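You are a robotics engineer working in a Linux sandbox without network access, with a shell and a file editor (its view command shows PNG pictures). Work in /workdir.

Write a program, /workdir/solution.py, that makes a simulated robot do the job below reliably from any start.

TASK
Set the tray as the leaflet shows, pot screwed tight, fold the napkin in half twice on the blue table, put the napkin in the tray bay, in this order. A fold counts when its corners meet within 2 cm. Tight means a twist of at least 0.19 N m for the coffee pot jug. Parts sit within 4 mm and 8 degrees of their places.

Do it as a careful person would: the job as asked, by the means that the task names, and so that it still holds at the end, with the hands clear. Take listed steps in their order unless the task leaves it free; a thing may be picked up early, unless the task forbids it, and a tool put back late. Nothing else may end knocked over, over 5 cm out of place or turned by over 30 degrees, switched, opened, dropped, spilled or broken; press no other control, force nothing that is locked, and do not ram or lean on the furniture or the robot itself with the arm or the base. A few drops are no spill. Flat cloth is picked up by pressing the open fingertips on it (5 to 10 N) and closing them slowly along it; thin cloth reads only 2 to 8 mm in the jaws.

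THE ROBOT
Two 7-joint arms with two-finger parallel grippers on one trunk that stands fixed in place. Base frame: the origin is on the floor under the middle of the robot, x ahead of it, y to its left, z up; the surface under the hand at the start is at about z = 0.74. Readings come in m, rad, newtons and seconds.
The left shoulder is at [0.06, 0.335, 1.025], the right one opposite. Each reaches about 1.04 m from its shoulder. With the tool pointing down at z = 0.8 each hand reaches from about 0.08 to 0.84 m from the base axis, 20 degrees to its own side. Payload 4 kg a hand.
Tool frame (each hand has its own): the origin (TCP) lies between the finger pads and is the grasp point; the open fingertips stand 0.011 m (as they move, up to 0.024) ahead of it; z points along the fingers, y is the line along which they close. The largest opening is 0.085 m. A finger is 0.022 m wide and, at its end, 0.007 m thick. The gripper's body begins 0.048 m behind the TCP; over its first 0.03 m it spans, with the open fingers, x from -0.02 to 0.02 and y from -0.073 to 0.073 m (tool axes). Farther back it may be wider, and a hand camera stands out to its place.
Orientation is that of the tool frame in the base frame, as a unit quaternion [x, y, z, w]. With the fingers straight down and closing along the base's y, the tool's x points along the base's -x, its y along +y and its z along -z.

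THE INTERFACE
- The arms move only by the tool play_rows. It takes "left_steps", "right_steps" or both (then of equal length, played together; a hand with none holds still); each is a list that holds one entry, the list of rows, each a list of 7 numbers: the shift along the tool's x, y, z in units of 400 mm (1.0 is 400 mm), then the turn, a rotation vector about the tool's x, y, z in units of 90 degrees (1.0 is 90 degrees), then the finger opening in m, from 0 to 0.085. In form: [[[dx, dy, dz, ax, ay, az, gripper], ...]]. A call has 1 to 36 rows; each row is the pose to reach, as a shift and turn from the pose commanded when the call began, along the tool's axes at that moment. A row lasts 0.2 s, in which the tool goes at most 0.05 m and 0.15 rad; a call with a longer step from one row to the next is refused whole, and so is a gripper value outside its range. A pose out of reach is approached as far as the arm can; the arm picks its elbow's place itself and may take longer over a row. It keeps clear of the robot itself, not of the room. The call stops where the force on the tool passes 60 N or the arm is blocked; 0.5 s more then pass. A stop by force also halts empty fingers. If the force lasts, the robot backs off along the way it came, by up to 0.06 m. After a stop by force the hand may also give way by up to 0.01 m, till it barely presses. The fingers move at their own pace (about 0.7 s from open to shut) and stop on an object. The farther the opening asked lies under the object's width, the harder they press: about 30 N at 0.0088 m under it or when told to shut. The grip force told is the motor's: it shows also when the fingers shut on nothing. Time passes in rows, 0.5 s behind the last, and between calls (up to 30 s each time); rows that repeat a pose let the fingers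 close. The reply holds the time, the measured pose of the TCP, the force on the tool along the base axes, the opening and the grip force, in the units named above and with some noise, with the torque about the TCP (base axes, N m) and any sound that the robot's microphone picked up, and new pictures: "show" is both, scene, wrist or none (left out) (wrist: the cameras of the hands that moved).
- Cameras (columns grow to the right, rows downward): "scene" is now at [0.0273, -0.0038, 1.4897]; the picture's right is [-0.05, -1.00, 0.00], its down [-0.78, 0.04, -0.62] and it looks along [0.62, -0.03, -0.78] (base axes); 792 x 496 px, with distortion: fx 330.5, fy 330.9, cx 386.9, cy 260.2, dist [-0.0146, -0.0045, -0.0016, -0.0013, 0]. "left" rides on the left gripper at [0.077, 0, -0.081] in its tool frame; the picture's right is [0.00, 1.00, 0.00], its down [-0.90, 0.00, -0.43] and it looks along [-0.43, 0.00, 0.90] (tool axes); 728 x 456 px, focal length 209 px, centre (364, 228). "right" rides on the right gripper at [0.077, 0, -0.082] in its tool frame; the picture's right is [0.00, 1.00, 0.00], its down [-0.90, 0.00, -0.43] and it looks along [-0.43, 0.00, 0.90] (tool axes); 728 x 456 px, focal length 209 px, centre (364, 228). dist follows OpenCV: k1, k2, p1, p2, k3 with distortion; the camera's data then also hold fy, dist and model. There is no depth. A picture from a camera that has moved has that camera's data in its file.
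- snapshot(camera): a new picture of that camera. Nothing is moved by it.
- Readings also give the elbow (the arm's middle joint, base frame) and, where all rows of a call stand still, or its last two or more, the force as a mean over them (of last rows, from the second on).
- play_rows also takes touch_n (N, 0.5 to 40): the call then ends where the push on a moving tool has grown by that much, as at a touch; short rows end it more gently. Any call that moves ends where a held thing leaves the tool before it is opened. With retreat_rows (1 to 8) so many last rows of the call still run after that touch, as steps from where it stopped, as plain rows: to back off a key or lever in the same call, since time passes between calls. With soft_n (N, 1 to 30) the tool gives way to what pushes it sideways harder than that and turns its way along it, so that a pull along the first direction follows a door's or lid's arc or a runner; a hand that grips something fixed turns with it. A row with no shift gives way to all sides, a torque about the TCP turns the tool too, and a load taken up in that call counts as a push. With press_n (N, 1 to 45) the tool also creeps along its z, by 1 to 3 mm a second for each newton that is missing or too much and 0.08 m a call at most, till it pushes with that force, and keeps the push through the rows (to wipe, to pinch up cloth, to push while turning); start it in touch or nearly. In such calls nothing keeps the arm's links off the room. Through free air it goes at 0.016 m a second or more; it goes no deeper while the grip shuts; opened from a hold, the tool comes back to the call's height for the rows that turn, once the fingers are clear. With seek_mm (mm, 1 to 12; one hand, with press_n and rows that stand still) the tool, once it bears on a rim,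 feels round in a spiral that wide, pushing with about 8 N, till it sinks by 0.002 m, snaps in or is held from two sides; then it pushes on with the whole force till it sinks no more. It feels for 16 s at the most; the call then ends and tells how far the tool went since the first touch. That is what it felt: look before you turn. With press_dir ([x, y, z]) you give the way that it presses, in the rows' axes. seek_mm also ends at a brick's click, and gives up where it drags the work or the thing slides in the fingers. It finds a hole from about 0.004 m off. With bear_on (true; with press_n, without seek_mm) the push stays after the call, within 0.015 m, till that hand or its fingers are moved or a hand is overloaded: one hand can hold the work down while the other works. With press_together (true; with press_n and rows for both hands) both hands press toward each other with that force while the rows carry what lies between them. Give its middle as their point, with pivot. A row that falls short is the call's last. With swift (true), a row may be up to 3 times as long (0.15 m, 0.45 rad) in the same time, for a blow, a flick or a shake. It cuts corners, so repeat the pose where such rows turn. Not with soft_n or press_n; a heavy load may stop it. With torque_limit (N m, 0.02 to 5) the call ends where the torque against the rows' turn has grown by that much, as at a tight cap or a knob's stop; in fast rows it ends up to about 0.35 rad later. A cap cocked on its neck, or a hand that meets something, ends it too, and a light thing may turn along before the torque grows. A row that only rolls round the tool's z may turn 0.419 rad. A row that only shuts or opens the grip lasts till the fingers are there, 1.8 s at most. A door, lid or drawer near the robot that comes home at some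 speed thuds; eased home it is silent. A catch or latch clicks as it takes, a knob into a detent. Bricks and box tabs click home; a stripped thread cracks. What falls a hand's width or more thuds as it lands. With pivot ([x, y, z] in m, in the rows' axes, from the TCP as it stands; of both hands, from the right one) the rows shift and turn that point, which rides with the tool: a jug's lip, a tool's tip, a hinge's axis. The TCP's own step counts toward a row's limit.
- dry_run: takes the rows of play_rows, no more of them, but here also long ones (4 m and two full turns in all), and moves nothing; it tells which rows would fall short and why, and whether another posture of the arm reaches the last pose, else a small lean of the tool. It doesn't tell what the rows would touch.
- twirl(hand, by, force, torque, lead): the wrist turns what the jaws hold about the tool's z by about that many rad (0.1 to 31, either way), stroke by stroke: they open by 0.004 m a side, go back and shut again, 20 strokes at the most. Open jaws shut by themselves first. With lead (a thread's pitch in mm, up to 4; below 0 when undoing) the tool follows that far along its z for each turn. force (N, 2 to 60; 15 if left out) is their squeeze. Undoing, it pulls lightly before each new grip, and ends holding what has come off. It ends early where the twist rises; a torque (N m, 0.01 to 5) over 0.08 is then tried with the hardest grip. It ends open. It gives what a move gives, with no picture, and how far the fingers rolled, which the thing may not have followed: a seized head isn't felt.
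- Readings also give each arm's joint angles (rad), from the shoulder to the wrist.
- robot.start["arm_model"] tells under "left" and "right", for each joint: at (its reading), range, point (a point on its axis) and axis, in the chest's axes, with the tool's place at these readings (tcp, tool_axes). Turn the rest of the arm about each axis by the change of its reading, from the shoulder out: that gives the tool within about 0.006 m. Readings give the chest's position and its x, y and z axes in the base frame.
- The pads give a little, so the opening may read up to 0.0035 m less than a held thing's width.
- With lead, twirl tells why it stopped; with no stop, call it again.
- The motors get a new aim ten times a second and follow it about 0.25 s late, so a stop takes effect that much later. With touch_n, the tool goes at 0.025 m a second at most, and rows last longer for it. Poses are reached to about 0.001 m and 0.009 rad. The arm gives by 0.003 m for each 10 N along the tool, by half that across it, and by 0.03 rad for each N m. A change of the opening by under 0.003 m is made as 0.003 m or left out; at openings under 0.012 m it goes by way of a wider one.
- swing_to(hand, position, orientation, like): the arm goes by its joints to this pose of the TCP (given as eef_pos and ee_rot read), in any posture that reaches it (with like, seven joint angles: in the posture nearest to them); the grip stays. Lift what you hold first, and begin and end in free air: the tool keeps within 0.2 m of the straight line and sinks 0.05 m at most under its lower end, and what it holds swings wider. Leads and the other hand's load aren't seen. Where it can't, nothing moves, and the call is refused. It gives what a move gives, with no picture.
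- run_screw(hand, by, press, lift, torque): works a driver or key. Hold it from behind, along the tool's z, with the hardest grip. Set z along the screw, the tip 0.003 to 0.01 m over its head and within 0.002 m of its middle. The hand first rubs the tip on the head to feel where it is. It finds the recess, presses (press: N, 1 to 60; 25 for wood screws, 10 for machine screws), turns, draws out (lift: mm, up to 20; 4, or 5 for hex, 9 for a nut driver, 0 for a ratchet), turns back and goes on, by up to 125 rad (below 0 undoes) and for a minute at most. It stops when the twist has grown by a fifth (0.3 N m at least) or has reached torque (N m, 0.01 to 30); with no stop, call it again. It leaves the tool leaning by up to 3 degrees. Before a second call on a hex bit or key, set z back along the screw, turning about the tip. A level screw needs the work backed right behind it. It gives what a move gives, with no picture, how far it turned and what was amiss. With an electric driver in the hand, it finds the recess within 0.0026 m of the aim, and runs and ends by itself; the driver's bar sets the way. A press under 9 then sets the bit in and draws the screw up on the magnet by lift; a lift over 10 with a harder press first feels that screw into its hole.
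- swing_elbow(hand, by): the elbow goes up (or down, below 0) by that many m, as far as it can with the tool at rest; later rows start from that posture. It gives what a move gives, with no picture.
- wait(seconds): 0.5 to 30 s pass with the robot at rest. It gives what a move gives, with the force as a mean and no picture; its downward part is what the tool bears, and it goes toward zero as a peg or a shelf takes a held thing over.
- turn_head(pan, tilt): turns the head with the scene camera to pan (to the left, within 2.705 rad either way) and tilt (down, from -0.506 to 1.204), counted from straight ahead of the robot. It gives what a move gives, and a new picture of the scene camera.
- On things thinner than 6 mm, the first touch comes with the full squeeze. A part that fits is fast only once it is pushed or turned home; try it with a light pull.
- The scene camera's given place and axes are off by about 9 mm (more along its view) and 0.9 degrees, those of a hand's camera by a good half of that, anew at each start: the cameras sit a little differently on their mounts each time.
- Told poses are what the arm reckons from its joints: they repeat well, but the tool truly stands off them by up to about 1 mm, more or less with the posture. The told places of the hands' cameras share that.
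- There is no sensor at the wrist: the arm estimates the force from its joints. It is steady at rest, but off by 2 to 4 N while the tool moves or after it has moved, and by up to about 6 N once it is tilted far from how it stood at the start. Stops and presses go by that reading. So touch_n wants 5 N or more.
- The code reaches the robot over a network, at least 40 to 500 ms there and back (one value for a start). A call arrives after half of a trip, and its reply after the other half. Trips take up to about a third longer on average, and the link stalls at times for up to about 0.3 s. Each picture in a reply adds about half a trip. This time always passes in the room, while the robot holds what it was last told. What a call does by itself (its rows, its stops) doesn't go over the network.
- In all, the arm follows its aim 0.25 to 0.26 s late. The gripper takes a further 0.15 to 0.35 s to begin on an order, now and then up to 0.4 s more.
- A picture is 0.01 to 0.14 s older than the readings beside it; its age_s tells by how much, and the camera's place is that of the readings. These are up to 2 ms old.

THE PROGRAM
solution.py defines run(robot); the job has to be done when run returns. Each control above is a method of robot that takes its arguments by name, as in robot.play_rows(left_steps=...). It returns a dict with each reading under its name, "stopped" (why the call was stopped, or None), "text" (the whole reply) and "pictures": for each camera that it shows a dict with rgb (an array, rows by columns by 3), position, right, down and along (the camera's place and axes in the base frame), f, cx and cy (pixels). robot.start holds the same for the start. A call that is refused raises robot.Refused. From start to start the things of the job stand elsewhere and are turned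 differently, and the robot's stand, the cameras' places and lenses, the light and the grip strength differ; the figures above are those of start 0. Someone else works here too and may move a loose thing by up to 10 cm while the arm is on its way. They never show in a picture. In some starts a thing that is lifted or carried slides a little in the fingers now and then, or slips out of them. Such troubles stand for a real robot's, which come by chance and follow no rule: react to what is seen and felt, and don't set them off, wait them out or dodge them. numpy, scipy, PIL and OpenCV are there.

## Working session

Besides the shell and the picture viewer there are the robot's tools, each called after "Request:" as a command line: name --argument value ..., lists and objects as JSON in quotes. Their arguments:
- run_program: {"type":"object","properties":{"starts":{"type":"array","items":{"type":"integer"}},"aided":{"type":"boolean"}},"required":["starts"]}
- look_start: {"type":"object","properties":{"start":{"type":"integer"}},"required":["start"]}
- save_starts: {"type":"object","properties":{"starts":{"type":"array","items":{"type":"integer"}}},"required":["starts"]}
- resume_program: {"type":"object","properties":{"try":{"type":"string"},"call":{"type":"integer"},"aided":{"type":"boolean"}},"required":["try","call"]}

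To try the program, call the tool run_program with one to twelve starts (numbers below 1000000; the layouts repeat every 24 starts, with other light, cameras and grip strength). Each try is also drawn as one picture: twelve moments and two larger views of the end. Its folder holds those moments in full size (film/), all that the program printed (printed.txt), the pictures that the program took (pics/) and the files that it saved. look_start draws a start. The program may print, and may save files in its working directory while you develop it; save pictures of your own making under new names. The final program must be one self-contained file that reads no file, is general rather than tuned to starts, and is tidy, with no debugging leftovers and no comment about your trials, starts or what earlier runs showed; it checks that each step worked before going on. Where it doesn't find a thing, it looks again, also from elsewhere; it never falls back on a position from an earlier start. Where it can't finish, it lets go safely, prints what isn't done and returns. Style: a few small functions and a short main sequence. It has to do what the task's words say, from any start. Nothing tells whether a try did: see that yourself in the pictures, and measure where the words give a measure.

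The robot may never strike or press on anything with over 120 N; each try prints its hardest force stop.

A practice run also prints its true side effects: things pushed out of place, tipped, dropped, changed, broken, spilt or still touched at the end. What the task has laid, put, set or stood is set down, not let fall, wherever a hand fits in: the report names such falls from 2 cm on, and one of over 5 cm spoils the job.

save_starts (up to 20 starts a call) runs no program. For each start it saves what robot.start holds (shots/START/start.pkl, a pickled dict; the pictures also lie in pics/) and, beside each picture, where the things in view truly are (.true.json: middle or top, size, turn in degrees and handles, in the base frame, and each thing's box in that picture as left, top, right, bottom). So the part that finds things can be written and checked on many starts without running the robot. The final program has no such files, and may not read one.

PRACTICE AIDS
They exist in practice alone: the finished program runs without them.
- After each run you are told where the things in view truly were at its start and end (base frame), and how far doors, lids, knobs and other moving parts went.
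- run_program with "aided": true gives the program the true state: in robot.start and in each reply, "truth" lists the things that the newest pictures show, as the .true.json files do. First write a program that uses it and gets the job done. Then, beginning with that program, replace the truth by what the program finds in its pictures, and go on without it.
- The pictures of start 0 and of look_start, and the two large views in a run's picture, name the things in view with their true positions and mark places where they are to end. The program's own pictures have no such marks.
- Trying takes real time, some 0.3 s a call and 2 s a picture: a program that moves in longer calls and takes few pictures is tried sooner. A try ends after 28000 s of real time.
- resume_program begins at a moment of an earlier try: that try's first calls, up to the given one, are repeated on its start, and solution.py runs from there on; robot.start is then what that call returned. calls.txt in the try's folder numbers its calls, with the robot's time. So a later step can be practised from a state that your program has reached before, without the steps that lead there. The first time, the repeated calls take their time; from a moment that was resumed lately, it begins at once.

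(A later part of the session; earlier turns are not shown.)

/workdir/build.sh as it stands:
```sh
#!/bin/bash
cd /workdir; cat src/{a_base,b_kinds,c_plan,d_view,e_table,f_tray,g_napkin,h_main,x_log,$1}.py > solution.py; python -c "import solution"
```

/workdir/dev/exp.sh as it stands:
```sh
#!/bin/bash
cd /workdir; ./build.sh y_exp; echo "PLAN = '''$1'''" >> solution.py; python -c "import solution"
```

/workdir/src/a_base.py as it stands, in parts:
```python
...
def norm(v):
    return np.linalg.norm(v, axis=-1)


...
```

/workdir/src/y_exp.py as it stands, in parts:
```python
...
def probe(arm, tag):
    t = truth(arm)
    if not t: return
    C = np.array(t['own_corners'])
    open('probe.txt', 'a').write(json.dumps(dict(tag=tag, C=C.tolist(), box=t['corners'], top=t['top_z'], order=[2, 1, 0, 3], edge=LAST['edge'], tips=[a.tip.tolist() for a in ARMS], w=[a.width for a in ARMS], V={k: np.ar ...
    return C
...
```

Request:
run_program --starts '[1203,1218,1210,1219,1205,1229,1227,1234,1243,1251,1253,1258]' --aided true

```text
start 1203: the program ran to its end; ended at 104 s after 40 calls; force stops 0; side effects: none; picture: runs/072_start1203/film.png
truly, at the start (base frame, m): coffee pot boiler middle [0.829, -0.126, 0.772], turned -115.0 degrees; coffee funnel middle [0.52, -0.388, 0.779], turned -96.0 degrees; filter gasket middle [0.512, -0.458, 0.762], turned -96.0 degrees; coffee pot lid middle [0.722, -0.093, 0.757], turned -93.0 degrees; demitasse middle [0.642, -0.683, 0.762], turned 11.0 degrees; demitasse middle [0.537, -0.553, 0.762], turned 161.0 degrees; blue sugar bowl middle [0.548, -0.074, 0.758], turned -85.0 degrees; sugar bowl lid middle [0.624, -0.128, 0.755], turned -107.0 degrees; coffee pot jug middle [0.529, -0.2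, 0.775], turned 96.0 degrees; napkin middle [0.678, 0.186, 0.74], its own corners [[0.57, 0.38, 0.741], [0.487, 0.089, 0.741], [0.778, 0.0, 0.741], [0.86, 0.291, 0.742]], 100% lying open; blue table top [0.815, -0.15, 0.74], turned -90.0 degrees; tray bay top [0.72, -0.482, 0.745], turned -90.0 degrees; funnel rest middle [0.516, -0.423, 0.759], turned -96.0 degrees; coffee tray middle [0.72, -0.4, 0.75], turned -90.0 degrees
truly, at the end (base frame, m): coffee pot boiler middle [0.829, -0.126, 0.772], turned -115.0 degrees; coffee funnel middle [0.52, -0.388, 0.779], turned -96.0 degrees; filter gasket middle [0.512, -0.458, 0.762], turned -96.0 degrees; coffee pot lid middle [0.722, -0.093, 0.757], turned -93.0 degrees; blue sugar bowl middle [0.548, -0.074, 0.758], turned -85.0 degrees; sugar bowl lid middle [0.624, -0.128, 0.755], turned -107.0 degrees; coffee pot jug middle [0.529, -0.2, 0.775], turned 96.0 degrees; napkin middle [0.508, 0.069, 0.745], its own corners [[0.438, 0.004, 0.742], [0.433, 0.012, 0.74], [0.435, 0.008, 0.734], [0.438, 0.0, 0.745]], 25% lying open; blue table top [0.815, -0.15, 0.74], turned -90.0 degrees; tray bay top [0.72, -0.482, 0.745], turned -90.0 degrees

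start 1218: the program ran to its end; ended at 121 s after 47 calls; force stops 0; side effects: none; picture: runs/072_start1218/film.png
truly, at the start (base frame, m): coffee pot boiler middle [0.805, -0.078, 0.772], turned -114.0 degrees; coffee funnel middle [0.531, -0.25, 0.779], turned -102.0 degrees; filter gasket middle [0.516, -0.319, 0.762], turned -102.0 degrees; coffee pot lid middle [0.7, -0.08, 0.757], turned -90.0 degrees; demitasse middle [0.554, -0.439, 0.762], turned 45.0 degrees; demitasse middle [0.651, -0.594, 0.762], turned 28.0 degrees; blue sugar bowl middle [0.525, -0.021, 0.758], turned -159.0 degrees; sugar bowl lid middle [0.624, -0.097, 0.755], turned -89.0 degrees; coffee pot jug middle [0.518, -0.13, 0.775], turned -11.0 degrees; napkin middle [0.686, 0.198, 0.74], its own corners [[0.523, 0.349, 0.741], [0.535, 0.047, 0.741], [0.839, 0.053, 0.741], [0.827, 0.355, 0.742]], 100% lying open; blue table top [0.815, -0.1, 0.74], turned -90.0 degrees; tray bay top [0.72, -0.432, 0.745], turned -90.0 degrees; funnel rest middle [0.524, -0.284, 0.759], turned -102.0 degrees; coffee tray middle [0.72, -0.35, 0.75], turned -90.0 degrees
truly, at the end (base frame, m): coffee pot boiler middle [0.805, -0.078, 0.772], turned -114.0 degrees; coffee funnel middle [0.531, -0.25, 0.779], turned -102.0 degrees; filter gasket middle [0.516, -0.319, 0.762], turned -102.0 degrees; coffee pot lid middle [0.7, -0.08, 0.757], turned -90.0 degrees; demitasse middle [0.554, -0.439, 0.762], turned 45.0 degrees; blue sugar bowl middle [0.525, -0.021, 0.758], turned -159.0 degrees; sugar bowl lid middle [0.624, -0.097, 0.755], turned -89.0 degrees; coffee pot jug middle [0.518, -0.13, 0.775], turned -11.0 degrees; napkin middle [0.511, 0.073, 0.744], its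 own corners [[0.44, 0.012, 0.742], [0.431, 0.014, 0.739], [0.433, 0.012, 0.735], [0.448, 0.01, 0.745]], 26% lying open; blue table top [0.815, -0.1, 0.74], turned -90.0 degrees; tray bay top [0.72, -0.432, 0.745], turned -90.0 degrees; funnel rest middle [0.524, -0.284, 0.759], turned -102.0 degrees

start 1210: the program ran to its end; ended at 106 s after 40 calls; force stops 0; side effects: none; picture: runs/072_start1210/film.png
truly, at the start (base frame, m): coffee pot boiler middle [0.891, -0.11, 0.772], turned -92.0 degrees; coffee funnel middle [0.482, -0.268, 0.779], turned -85.0 degrees; filter gasket middle [0.488, -0.338, 0.762], turned -85.0 degrees; coffee pot lid middle [0.698, -0.054, 0.757], turned -78.0 degrees; demitasse middle [0.488, -0.432, 0.762], turned -109.0 degrees; demitasse middle [0.472, -0.583, 0.762], turned 137.0 degrees; blue sugar bowl middle [0.481, -0.033, 0.758], turned -105.0 degrees; sugar bowl lid middle [0.615, -0.082, 0.755], turned -90.0 degrees; coffee pot jug middle [0.473, -0.139, 0.775], turned -22.0 degrees; napkin middle [0.696, 0.169, 0.74], its own corners [[0.542, 0.329, 0.741], [0.537, 0.027, 0.741], [0.84, 0.015, 0.741], [0.846, 0.317, 0.742]], 100% lying open; blue table top [0.765, -0.1, 0.74], turned -90.0 degrees; tray bay top [0.67, -0.432, 0.745], turned -90.0 degrees; funnel rest middle [0.485, -0.303, 0.759], turned -85.0 degrees; coffee tray middle [0.67, -0.35, 0.75], turned -90.0 degrees
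truly, at the end (base frame, m): coffee funnel middle [0.482, -0.268, 0.779], turned -85.0 degrees; filter gasket middle [0.488, -0.338, 0.762], turned -85.0 degrees; coffee pot lid middle [0.698, -0.054, 0.757], turned -78.0 degrees; demitasse middle [0.488, -0.432, 0.762], turned -109.0 degrees; blue sugar bowl middle [0.481, -0.033, 0.758], turned -105.0 degrees; sugar bowl lid middle [0.615, -0.082, 0.755], turned -90.0 degrees; coffee pot jug middle [0.473, -0.139, 0.775], turned -22.0 degrees; napkin middle [0.461, 0.073, 0.745], its own corners [[0.392, 0.012, 0.742], [0.381, 0.012, 0.739], [0.384, 0.009, 0.734], [0.397, 0.005, 0.743]], 26% lying open; blue table top [0.765, -0.1, 0.74], turned -90.0 degrees; tray bay top [0.67, -0.432, 0.745], turned -90.0 degrees; funnel rest middle [0.485, -0.303, 0.759], turned -85.0 degrees

start 1219: the program ran to its end; ended at 104 s after 40 calls; force stops 0; side effects: none; picture: runs/072_start1219/film.png
truly, at the start (base frame, m): coffee pot boiler middle [0.836, -0.073, 0.772], turned -102.0 degrees; coffee funnel middle [0.496, -0.315, 0.779], turned -97.0 degrees; filter gasket middle [0.487, -0.384, 0.762], turned -97.0 degrees; coffee pot lid middle [0.714, -0.078, 0.757], turned -68.0 degrees; demitasse middle [0.477, -0.476, 0.762], turned 150.0 degrees; demitasse middle [0.616, -0.626, 0.762], turned 51.0 degrees; blue sugar bowl middle [0.471, -0.034, 0.758], turned -80.0 degrees; sugar bowl lid middle [0.579, -0.07, 0.755], turned -172.0 degrees; coffee pot jug middle [0.487, -0.141, 0.775], turned 89.0 degrees; napkin middle [0.606, 0.219, 0.74], its own corners [[0.447, 0.374, 0.741], [0.452, 0.071, 0.741], [0.755, 0.07, 0.741], [0.751, 0.372, 0.742]], 100% lying open; blue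 table top [0.765, -0.1, 0.74], turned -90.0 degrees; tray bay top [0.67, -0.432, 0.745], turned -90.0 degrees; funnel rest middle [0.491, -0.35, 0.759], turned -97.0 degrees; coffee tray middle [0.67, -0.35, 0.75], turned -90.0 degrees
truly, at the end (base frame, m): coffee pot boiler middle [0.836, -0.073, 0.772], turned -102.0 degrees; coffee funnel middle [0.496, -0.315, 0.779], turned -97.0 degrees; filter gasket middle [0.487, -0.384, 0.762], turned -97.0 degrees; coffee pot lid middle [0.714, -0.078, 0.757], turned -68.0 degrees; demitasse middle [0.477, -0.476, 0.762], turned 150.0 degrees; blue sugar bowl middle [0.471, -0.034, 0.758], turned -80.0 degrees; sugar bowl lid middle [0.579, -0.07, 0.755], turned -172.0 degrees; coffee pot jug middle [0.487, -0.141, 0.775], turned 89.0 degrees; napkin middle [0.453, 0.073, 0.744], its own corners [[0.391, -0.008, 0.741], [0.382, 0.001, 0.737], [0.389, 0.0, 0.734], [0.397, -0.001, 0.744]], 26% lying open; blue table top [0.765, -0.1, 0.74], turned -90.0 degrees; tray bay top [0.67, -0.432, 0.745], turned -90.0 degrees; funnel rest middle [0.491, -0.35, 0.759], turned -97.0 degrees

start 1205: the program ran to its end; ended at 106 s after 40 calls; force stops 0; side effects: none; picture: runs/072_start1205/film.png
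truly, at the start (base frame, m): coffee pot boiler middle [0.7, -0.075, 0.772], turned -90.0 degrees; coffee funnel middle [0.425, -0.244, 0.779], turned -86.0 degrees; filter gasket middle [0.43, -0.314, 0.762], turned -86.0 degrees; coffee pot lid middle [0.603, -0.097, 0.757], turned -91.0 degrees; demitasse middle [0.455, -0.478, 0.762], turned -108.0 degrees; demitasse middle [0.472, -0.63, 0.762], turned 56.0 degrees; blue sugar bowl middle [0.847, -0.047, 0.758], turned 162.0 degrees; sugar bowl lid middle [0.548, -0.012, 0.755], turned -84.0 degrees; coffee pot jug middle [0.41, -0.106, 0.775], turned 100.0 degrees; napkin middle [0.571, 0.205, 0.74], its own corners [[0.374, 0.306, 0.741], [0.467, 0.019, 0.741], [0.758, 0.107, 0.741], [0.664, 0.394, 0.742]], 100% lying open; blue table top [0.715, -0.1, 0.74], turned -90.0 degrees; tray bay top [0.62, -0.432, 0.745], turned -90.0 degrees; coffee tray middle [0.62, -0.35, 0.75], turned -90.0 degrees; funnel rest middle [0.427, -0.279, 0.759], turned -86.0 degrees; coffee tray leaflet middle [0.889, -0.34, 0.873], turned -96.0 degrees
truly, at the end (base frame, m): coffee pot boiler middle [0.7, -0.075, 0.772], turned -90.0 degrees; coffee funnel middle [0.425, -0.244, 0.779], turned -86.0 degrees; filter gasket middle [0.43, -0.314, 0.762], turned -86.0 degrees; coffee pot lid middle [0.603, -0.097, 0.757], turned -91.0 degrees; demitasse middle [0.455, -0.478, 0.762], turned -108.0 degrees; sugar bowl lid middle [0.548, -0.012, 0.755], turned -84.0 degrees; coffee pot jug middle [0.41, -0.106, 0.775], turned 100.0 degrees; napkin middle [0.414, 0.071, 0.744], its own corners [[0.343, 0.014, 0.742], [0.331, 0.012, 0.74], [0.334, 0.01, 0.736], [0.35, 0.005, 0.744]], 26% lying open; blue table top [0.715, -0.1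, 0.74], turned -90.0 degrees; tray bay top [0.62, -0.432, 0.745], turned -90.0 degrees; funnel rest middle [0.427, -0.279, 0.759], turned -86.0 degrees

start 1229: the program ran to its end; ended at 100 s after 40 calls; force stops 0; side effects: none; picture: runs/072_start1229/film.png
truly, at the start (base frame, m): coffee pot boiler middle [0.7, -0.075, 0.772], turned -90.0 degrees; coffee funnel middle [0.425, -0.244, 0.779], turned -86.0 degrees; filter gasket middle [0.43, -0.314, 0.762], turned -86.0 degrees; coffee pot lid middle [0.603, -0.097, 0.757], turned -91.0 degrees; demitasse middle [0.455, -0.478, 0.762], turned -108.0 degrees; demitasse middle [0.472, -0.629, 0.762], turned 56.0 degrees; blue sugar bowl middle [0.847, -0.047, 0.758], turned 162.0 degrees; sugar bowl lid middle [0.548, -0.012, 0.755], turned -84.0 degrees; coffee pot jug middle [0.41, -0.106, 0.775], turned 100.0 degrees; napkin middle [0.571, 0.205, 0.74], its own corners [[0.374, 0.306, 0.741], [0.467, 0.019, 0.741], [0.758, 0.108, 0.741], [0.664, 0.395, 0.742]], 100% lying open; blue table top [0.715, -0.1, 0.74], turned -90.0 degrees; tray bay top [0.62, -0.432, 0.745], turned -90.0 degrees; coffee tray middle [0.62, -0.35, 0.75], turned -90.0 degrees; funnel rest middle [0.427, -0.279, 0.759], turned -86.0 degrees; coffee tray leaflet middle [0.889, -0.34, 0.873], turned -96.0 degrees
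truly, at the end (base frame, m): coffee pot boiler middle [0.7, -0.075, 0.772], turned -90.0 degrees; coffee funnel middle [0.425, -0.244, 0.779], turned -86.0 degrees; filter gasket middle [0.43, -0.314, 0.762], turned -86.0 degrees; coffee pot lid middle [0.603, -0.097, 0.757], turned -91.0 degrees; demitasse middle [0.455, -0.478, 0.762], turned -108.0 degrees; sugar bowl lid middle [0.548, -0.012, 0.755], turned -84.0 degrees; coffee pot jug middle [0.41, -0.106, 0.775], turned 100.0 degrees; napkin middle [0.408, 0.075, 0.745], its own corners [[0.341, -0.001, 0.74], [0.335, 0.006, 0.74], [0.339, 0.002, 0.735], [0.343, 0.007, 0.745]], 26% lying open; blue table top [0.715, -0.1, 0.74], turned -90.0 degrees; tray bay top [0.62, -0.432, 0.745], turned -90.0 degrees; funnel rest middle [0.427, -0.279, 0.759], turned -86.0 degrees

start 1227: the program ran to its end; ended at 100 s after 40 calls; force stops 0; side effects: none; picture: runs/072_start1227/film.png
truly, at the start (base frame, m): coffee pot boiler middle [0.829, -0.126, 0.772], turned -115.0 degrees; coffee funnel middle [0.52, -0.388, 0.779], turned -96.0 degrees; filter gasket middle [0.512, -0.458, 0.762], turned -96.0 degrees; coffee pot lid middle [0.722, -0.093, 0.757], turned -93.0 degrees; demitasse middle [0.642, -0.683, 0.762], turned 11.0 degrees; demitasse middle [0.537, -0.553, 0.762], turned 161.0 degrees; blue sugar bowl middle [0.548, -0.074, 0.758], turned -85.0 degrees; sugar bowl lid middle [0.624, -0.128, 0.755], turned -107.0 degrees; coffee pot jug middle [0.529, -0.2, 0.775], turned 96.0 degrees; napkin middle [0.678, 0.186, 0.74], its own corners [[0.57, 0.38, 0.741], [0.487, 0.089, 0.741], [0.778, 0.0, 0.741], [0.86, 0.291, 0.742]], 100% lying open; blue table top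 [0.815, -0.15, 0.74], turned -90.0 degrees; tray bay top [0.72, -0.482, 0.745], turned -90.0 degrees; funnel rest middle [0.516, -0.423, 0.759], turned -96.0 degrees; coffee tray middle [0.72, -0.4, 0.75], turned -90.0 degrees
truly, at the end (base frame, m): coffee pot boiler middle [0.829, -0.126, 0.772], turned -115.0 degrees; coffee funnel middle [0.52, -0.388, 0.779], turned -96.0 degrees; filter gasket middle [0.512, -0.458, 0.762], turned -96.0 degrees; coffee pot lid middle [0.722, -0.093, 0.757], turned -93.0 degrees; demitasse middle [0.642, -0.683, 0.762], turned 11.0 degrees; blue sugar bowl middle [0.548, -0.074, 0.758], turned -85.0 degrees; sugar bowl lid middle [0.624, -0.128, 0.755], turned -107.0 degrees; coffee pot jug middle [0.529, -0.2, 0.775], turned 96.0 degrees; napkin middle [0.509, 0.068, 0.746], its own corners [[0.449, 0.016, 0.744], [0.435, 0.01, 0.74], [0.436, 0.007, 0.734], [0.448, 0.005, 0.744]], 25% lying open; blue table top [0.815, -0.15, 0.74], turned -90.0 degrees; tray bay top [0.72, -0.482, 0.745], turned -90.0 degrees

start 1234: the program ran to its end; ended at 97 s after 40 calls; force stops 0; side effects: none; picture: runs/072_start1234/film.png
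truly, at the start (base frame, m): coffee pot boiler middle [0.891, -0.11, 0.772], turned -92.0 degrees; coffee funnel middle [0.482, -0.268, 0.779], turned -85.0 degrees; filter gasket middle [0.488, -0.338, 0.762], turned -85.0 degrees; coffee pot lid middle [0.698, -0.054, 0.757], turned -78.0 degrees; demitasse middle [0.488, -0.432, 0.762], turned -109.0 degrees; demitasse middle [0.472, -0.583, 0.762], turned 137.0 degrees; blue sugar bowl middle [0.481, -0.033, 0.758], turned -105.0 degrees; sugar bowl lid middle [0.615, -0.082, 0.755], turned -90.0 degrees; coffee pot jug middle [0.473, -0.139, 0.775], turned -22.0 degrees; napkin middle [0.696, 0.169, 0.74], its own corners [[0.542, 0.329, 0.741], [0.537, 0.027, 0.741], [0.84, 0.015, 0.741], [0.846, 0.317, 0.742]], 100% lying open; blue table top [0.765, -0.1, 0.74], turned -90.0 degrees; tray bay top [0.67, -0.432, 0.745], turned -90.0 degrees; coffee tray middle [0.67, -0.35, 0.75], turned -90.0 degrees; funnel rest middle [0.485, -0.303, 0.759], turned -85.0 degrees; coffee tray leaflet middle [0.912, -0.403, 0.873], turned -88.0 degrees
truly, at the end (base frame, m): coffee funnel middle [0.482, -0.268, 0.779], turned -85.0 degrees; filter gasket middle [0.488, -0.338, 0.762], turned -85.0 degrees; coffee pot lid middle [0.698, -0.054, 0.757], turned -78.0 degrees; demitasse middle [0.488, -0.432, 0.762], turned -109.0 degrees; blue sugar bowl middle [0.481, -0.033, 0.758], turned -105.0 degrees; sugar bowl lid middle [0.615, -0.082, 0.755], turned -90.0 degrees; coffee pot jug middle [0.473, -0.139, 0.775], turned -22.0 degrees; napkin middle [0.453, 0.08, 0.745], its own corners [[0.383, 0.017, 0.74], [0.381, 0.011, 0.738], [0.386, 0.008, 0.733], [0.389, 0.016, 0.743]], 26% lying open; blue table top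 [0.765, -0.1, 0.74], turned -90.0 degrees; tray bay top [0.67, -0.432, 0.745], turned -90.0 degrees; funnel rest middle [0.485, -0.303, 0.759], turned -85.0 degrees

start 1243: the program ran to its end; ended at 104 s after 40 calls; force stops 0; side effects: none; picture: runs/072_start1243/film.png
truly, at the start (base frame, m): coffee pot boiler middle [0.836, -0.073, 0.772], turned -102.0 degrees; coffee funnel middle [0.496, -0.315, 0.779], turned -97.0 degrees; filter gasket middle [0.487, -0.384, 0.762], turned -97.0 degrees; coffee pot lid middle [0.714, -0.078, 0.757], turned -68.0 degrees; demitasse middle [0.477, -0.476, 0.762], turned 150.0 degrees; demitasse middle [0.616, -0.626, 0.762], turned 51.0 degrees; blue sugar bowl middle [0.471, -0.034, 0.758], turned -80.0 degrees; sugar bowl lid middle [0.579, -0.07, 0.755], turned -172.0 degrees; coffee pot jug middle [0.487, -0.141, 0.775], turned 89.0 degrees; napkin middle [0.606, 0.219, 0.74], its own corners [[0.447, 0.374, 0.741], [0.452, 0.071, 0.741], [0.755, 0.07, 0.741], [0.751, 0.372, 0.742]], 100% lying open; blue table top [0.765, -0.1, 0.74], turned -90.0 degrees; tray bay top [0.67, -0.432, 0.745], turned -90.0 degrees; funnel rest middle [0.491, -0.35, 0.759], turned -97.0 degrees; coffee tray middle [0.67, -0.35, 0.75], turned -90.0 degrees
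truly, at the end (base frame, m): coffee funnel middle [0.496, -0.315, 0.779], turned -97.0 degrees; filter gasket middle [0.487, -0.384, 0.762], turned -97.0 degrees; coffee pot lid middle [0.714, -0.078, 0.757], turned -68.0 degrees; demitasse middle [0.477, -0.476, 0.762], turned 150.0 degrees; blue sugar bowl middle [0.471, -0.034, 0.758], turned -80.0 degrees; sugar bowl lid middle [0.579, -0.07, 0.755], turned -172.0 degrees; coffee pot jug middle [0.487, -0.141, 0.775], turned 89.0 degrees; napkin middle [0.451, 0.073, 0.745], its own corners [[0.383, 0.01, 0.738], [0.38, 0.004, 0.736], [0.385, 0.003, 0.731], [0.393, 0.005, 0.743]], 25% lying open; blue table top [0.765, -0.1, 0.74], turned -90.0 degrees; tray bay top [0.67, -0.432, 0.745], turned -90.0 degrees; funnel rest middle [0.491, -0.35, 0.759], turned -97.0 degrees

start 1251: the program ran to its end; ended at 108 s after 40 calls; force stops 0; side effects: none; picture: runs/072_start1251/film.png
truly, at the start (base frame, m): coffee pot boiler middle [0.829, -0.126, 0.772], turned -115.0 degrees; coffee funnel middle [0.52, -0.388, 0.779], turned -96.0 degrees; filter gasket middle [0.512, -0.458, 0.762], turned -96.0 degrees; coffee pot lid middle [0.722, -0.093, 0.757], turned -93.0 degrees; demitasse middle [0.642, -0.683, 0.762], turned 11.0 degrees; demitasse middle [0.537, -0.553, 0.762], turned 161.0 degrees; blue sugar bowl middle [0.548, -0.074, 0.758], turned -85.0 degrees; sugar bowl lid middle [0.624, -0.128, 0.755], turned -107.0 degrees; coffee pot jug middle [0.529, -0.2, 0.775], turned 96.0 degrees; napkin middle [0.678, 0.186, 0.74], its own corners [[0.57, 0.38, 0.741], [0.487, 0.089, 0.741], [0.778, 0.0, 0.741], [0.86, 0.291, 0.742]], 100% lying open; blue table top [0.815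, -0.15, 0.74], turned -90.0 degrees; tray bay top [0.72, -0.482, 0.745], turned -90.0 degrees; funnel rest middle [0.516, -0.423, 0.759], turned -96.0 degrees; coffee tray middle [0.72, -0.4, 0.75], turned -90.0 degrees
truly, at the end (base frame, m): coffee pot boiler middle [0.829, -0.126, 0.772], turned -115.0 degrees; coffee funnel middle [0.52, -0.388, 0.779], turned -96.0 degrees; filter gasket middle [0.512, -0.458, 0.762], turned -96.0 degrees; coffee pot lid middle [0.722, -0.093, 0.757], turned -93.0 degrees; blue sugar bowl middle [0.548, -0.074, 0.758], turned -85.0 degrees; sugar bowl lid middle [0.624, -0.128, 0.755], turned -107.0 degrees; coffee pot jug middle [0.529, -0.2, 0.775], turned 96.0 degrees; napkin middle [0.513, 0.074, 0.745], its own corners [[0.445, 0.013, 0.741], [0.433, 0.017, 0.739], [0.436, 0.013, 0.735], [0.45, 0.011, 0.746]], 25% lying open; blue table top [0.815, -0.15, 0.74], turned -90.0 degrees; tray bay top [0.72, -0.482, 0.745], turned -90.0 degrees

start 1253: the program ran to its end; ended at 109 s after 40 calls; force stops 0; side effects: none; picture: runs/072_start1253/film.png
truly, at the start (base frame, m): coffee pot boiler middle [0.7, -0.075, 0.772], turned -90.0 degrees; coffee funnel middle [0.425, -0.244, 0.779], turned -86.0 degrees; filter gasket middle [0.43, -0.314, 0.762], turned -86.0 degrees; coffee pot lid middle [0.603, -0.097, 0.757], turned -91.0 degrees; demitasse middle [0.455, -0.478, 0.762], turned -108.0 degrees; demitasse middle [0.472, -0.63, 0.762], turned 56.0 degrees; blue sugar bowl middle [0.847, -0.047, 0.758], turned 162.0 degrees; sugar bowl lid middle [0.548, -0.012, 0.755], turned -84.0 degrees; coffee pot jug middle [0.41, -0.106, 0.775], turned 100.0 degrees; napkin middle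 [0.571, 0.205, 0.74], its own corners [[0.374, 0.306, 0.741], [0.467, 0.019, 0.741], [0.758, 0.107, 0.741], [0.664, 0.394, 0.742]], 100% lying open; blue table top [0.715, -0.1, 0.74], turned -90.0 degrees; tray bay top [0.62, -0.432, 0.745], turned -90.0 degrees; coffee tray middle [0.62, -0.35, 0.75], turned -90.0 degrees; funnel rest middle [0.427, -0.279, 0.759], turned -86.0 degrees; coffee tray leaflet middle [0.889, -0.34, 0.873], turned -96.0 degrees
truly, at the end (base frame, m): coffee pot boiler middle [0.7, -0.075, 0.772], turned -90.0 degrees; coffee funnel middle [0.425, -0.244, 0.779], turned -86.0 degrees; filter gasket middle [0.43, -0.314, 0.762], turned -86.0 degrees; coffee pot lid middle [0.603, -0.097, 0.757], turned -91.0 degrees; demitasse middle [0.455, -0.478, 0.762], turned -108.0 degrees; sugar bowl lid middle [0.548, -0.012, 0.755], turned -84.0 degrees; coffee pot jug middle [0.41, -0.106, 0.775], turned 100.0 degrees; napkin middle [0.408, 0.085, 0.745], its own corners [[0.337, 0.016, 0.739], [0.328, 0.022, 0.738], [0.331, 0.016, 0.733], [0.341, 0.023, 0.746]], 27% lying open; blue table top [0.715, -0.1, 0.74], turned -90.0 degrees; tray bay top [0.62, -0.432, 0.745], turned -90.0 degrees; funnel rest middle [0.427, -0.279, 0.759], turned -86.0 degrees

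start 1258: the program ran to its end; ended at 99 s after 40 calls; force stops 0; side effects: none; picture: runs/072_start1258/film.png
truly, at the start (base frame, m): coffee pot boiler middle [0.891, -0.11, 0.772], turned -92.0 degrees; coffee funnel middle [0.482, -0.268, 0.779], turned -85.0 degrees; filter gasket middle [0.488, -0.338, 0.762], turned -85.0 degrees; coffee pot lid middle [0.698, -0.054, 0.757], turned -78.0 degrees; demitasse middle [0.488, -0.432, 0.762], turned -109.0 degrees; demitasse middle [0.472, -0.583, 0.762], turned 137.0 degrees; blue sugar bowl middle [0.481, -0.033, 0.758], turned -105.0 degrees; sugar bowl lid middle [0.615, -0.082, 0.755], turned -90.0 degrees; coffee pot jug middle [0.473, -0.139, 0.775], turned -22.0 degrees; napkin middle [0.696, 0.169, 0.74], its own corners [[0.542, 0.329, 0.741], [0.537, 0.027, 0.741], [0.84, 0.015, 0.741], [0.846, 0.317, 0.742]], 100% lying open; blue table top [0.765, -0.1, 0.74], turned -90.0 degrees; tray bay top [0.67, -0.432, 0.745], turned -90.0 degrees; funnel rest middle [0.485, -0.303, 0.759], turned -85.0 degrees; coffee tray middle [0.67, -0.35, 0.75], turned -90.0 degrees; coffee tray leaflet middle [0.912, -0.403, 0.873], turned -88.0 degrees
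truly, at the end (base frame, m): coffee funnel middle [0.482, -0.268, 0.779], turned -85.0 degrees; filter gasket middle [0.488, -0.338, 0.762], turned -85.0 degrees; coffee pot lid middle [0.698, -0.054, 0.757], turned -78.0 degrees; demitasse middle [0.488, -0.432, 0.762], turned -109.0 degrees; blue sugar bowl middle [0.481, -0.033, 0.758], turned -105.0 degrees; sugar bowl lid middle [0.615, -0.082, 0.755], turned -90.0 degrees; coffee pot jug middle [0.473, -0.139, 0.775], turned -22.0 degrees; napkin middle [0.458, 0.08, 0.745], its own corners [[0.386, 0.021, 0.743], [0.379, 0.02, 0.739], [0.383, 0.018, 0.734], [0.393, 0.019, 0.746]], 25% lying open; blue table top [0.765, -0.1, 0.74], turned -90.0 degrees; tray bay top [0.67, -0.432, 0.745], turned -90.0 degrees; funnel rest middle [0.485, -0.303, 0.759], turned -85.0 degrees
```

```bash
cd /workdir; cat > dev/t5.py <<'E'
import sys, json, glob, numpy as np, itertools, collections
tags=[a for a in sys.argv[1:] if not a[0].isdigit()] or ['flip1','pat1']
rows=[]
for r in sys.argv[1:]:
  if not r[0].isdigit(): continue
  for d in sorted(glob.glob(f'runs/{r}_*')):
    try: P=[json.loads(l) for l in open(d+'/probe.txt')]
    except Exception: continue
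    seen=collections.Counter(); Q={}
    for p in P: seen[p['tag']]+=1; Q[p['tag']+str(seen[p['tag']])]=p
    rows.append((d,P[0]['V'],Q))
keys=[k for k in rows[-1][1] if len({str(V.get(k)) for d,V,Q in rows})>1]
f=lambda v:'['+' '.join('%3d'%round(x) for x in v)+']'
G=collections.defaultdict(list)
for d,V,Q in rows: G[' '.join(f"{k}={V.get(k)}" for k in keys)].append((d,Q))
for g,L in sorted(G.items()):
    print(g); A=collections.defaultdict(list)
    for d,Q in L:
        s=f"  {d[5:8]} {d[-4:]}"
        if 'flip1' in Q:
            p=Q['flip1']; C=np.array(p['C'])*1000; b0=np.array(Q['scoop1']['C'])[1:3].mean(0)*1000
            s+=' len%4.0f slide'%(np.array(p['box'])[:,1].max()*1000-C[1:3,1].mean())+f((C[1:3].mean(0)-b0)[:2])
        for t in tags:
            if t not in Q: continue
            C=np.array(Q[t]['C'])*1000; m=C[1:3].mean(0); S=max(np.linalg.norm(a-b) for a,b in itertools.combinations(C,2))
            s+=f" |{t} S{S:3.0f} {f(C[0]-m)}{f(C[3]-m)}"; A[t].append(np.r_[S,C[0]-m,C[3]-m,m[0]-Q[t]['edge']*1000])
        print(s)
    for t,v in A.items(): print('    ',t,'mean',np.round(np.mean(v,0),1),'sd',np.round(np.std(v,0),1))
E
python dev/t5.py 072 out1 pat1
```

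```text
ex=[-0.03, -0.035, 0.0, 0.04, 1.0, 1.0]
  072 1210 len 136 slide[ -4   0] |out1 S 18 [ 10   2   5][ 15  -6   5] |pat1 S 18 [ 10   2   6][ 14  -6   6]
  072 1219 len 145 slide[ -2  -9] |out1 S 17 [  3   4   8][ 10   2  12] |pat1 S 17 [  6  -8   6][ 12  -2   8]
  072 1227 len 134 slide[ -2  -2] |out1 S 22 [ 13   6   8][ 15   0  14] |pat1 S 19 [ 14   8   7][ 12  -4   7]
  072 1243 len 140 slide[ -4  -6] |out1 S 23 [  4   2  14][ 14   0  18] |pat1 S 15 [  0   6   4][ 10   2  10]
  072 1251 len 136 slide[ -4   4] |out1 S 32 [ 14  -6  16][ 20  -5  22] |pat1 S 19 [ 10  -2   4][ 16  -4   9]
     out1 mean [ 22.4   8.8   1.8  10.1  14.8  -1.4  14.3 -20.3] sd [5.2 4.3 4.2 4.2 3.4 3.2 6.  1.7]
     pat1 mean [ 17.5   7.9   1.    5.3  12.9  -2.6   8.1 -20.4] sd [1.6 4.5 5.9 1.  1.9 2.4 1.2 1.4]
ex=[-0.035, -0.035, 0.0, 0.006, 0.0, 1.0]
  072 1203 len 136 slide[ -3   2] |out1 S 19 [  6 -11   6][  6 -12  12] |pat1 S 14 [  4  -6   5][  4 -10   8]
  072 1253 len 139 slide[ -4   4] |out1 S 18 [  8  -2   4][ 12   1  12] |pat1 S 18 [  8  -3   4][ 12   4  10]
     out1 mean [ 18.5   6.8  -6.5   4.8   9.2  -5.5  11.8 -22.7] sd [0.2 0.8 4.5 1.2 3.2 6.5 0.2 2.3]
     pat1 mean [ 15.9   5.8  -4.5   4.2   7.8  -3.    9.2 -22.7] sd [2.  1.8 1.5 0.8 3.8 7.  1.2 2.3]
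ex=[-0.04, 0.0, 0.0, 0.05, 1.0, 1.0]
  072 1205 len 136 slide[ -3   2] |out1 S 22 [ 10   2   9][ 18  -5   9] |pat1 S 21 [ 10   3   4][ 18  -6   6]
  072 1218 len 137 slide[ -4   2] |out1 S 27 [ 10  -6  12][ 20  -6  17] |pat1 S 18 [  8  -1   5][ 16  -3   8]
  072 1229 len 142 slide[ -1  -4] |out1 S 11 [  3  -4   4][  7   2   7] |pat1 S 12 [  4  -5   2][  6   3   8]
  072 1234 len 142 slide[ -2  -4] |out1 S 17 [  0   1  11][  8   2  14] |pat1 S 13 [  0   8   4][  6   6   8]
  072 1258 len 140 slide[ -6   3] |out1 S 18 [  6   0  10][ 14   0  12] |pat1 S 16 [  5   2   6][ 12   0  10]
     out1 mean [ 19.1   6.1  -1.3   9.1  13.3  -1.3  11.7 -21.2] sd [5.2 4.  2.9 2.8 5.3 3.3 3.5 2. ]
     pat1 mean [ 16.    5.4   1.3   4.5  11.4   0.1   7.7 -21.3] sd [3.3 3.7 4.2 1.3 5.  4.4 1.1 2.1]
```

```bash
cd /workdir
dev/exp.sh "V.update(rise=apex(0.084), en=10, bay=1, ex=[-0.04,0,0,0.05,1,1], R=[-0.003,-0.001,0.014], L=pick([0.001,0.005,0.016],[-0.006,0.005,0.016]))"
```

```text
(no output)
```

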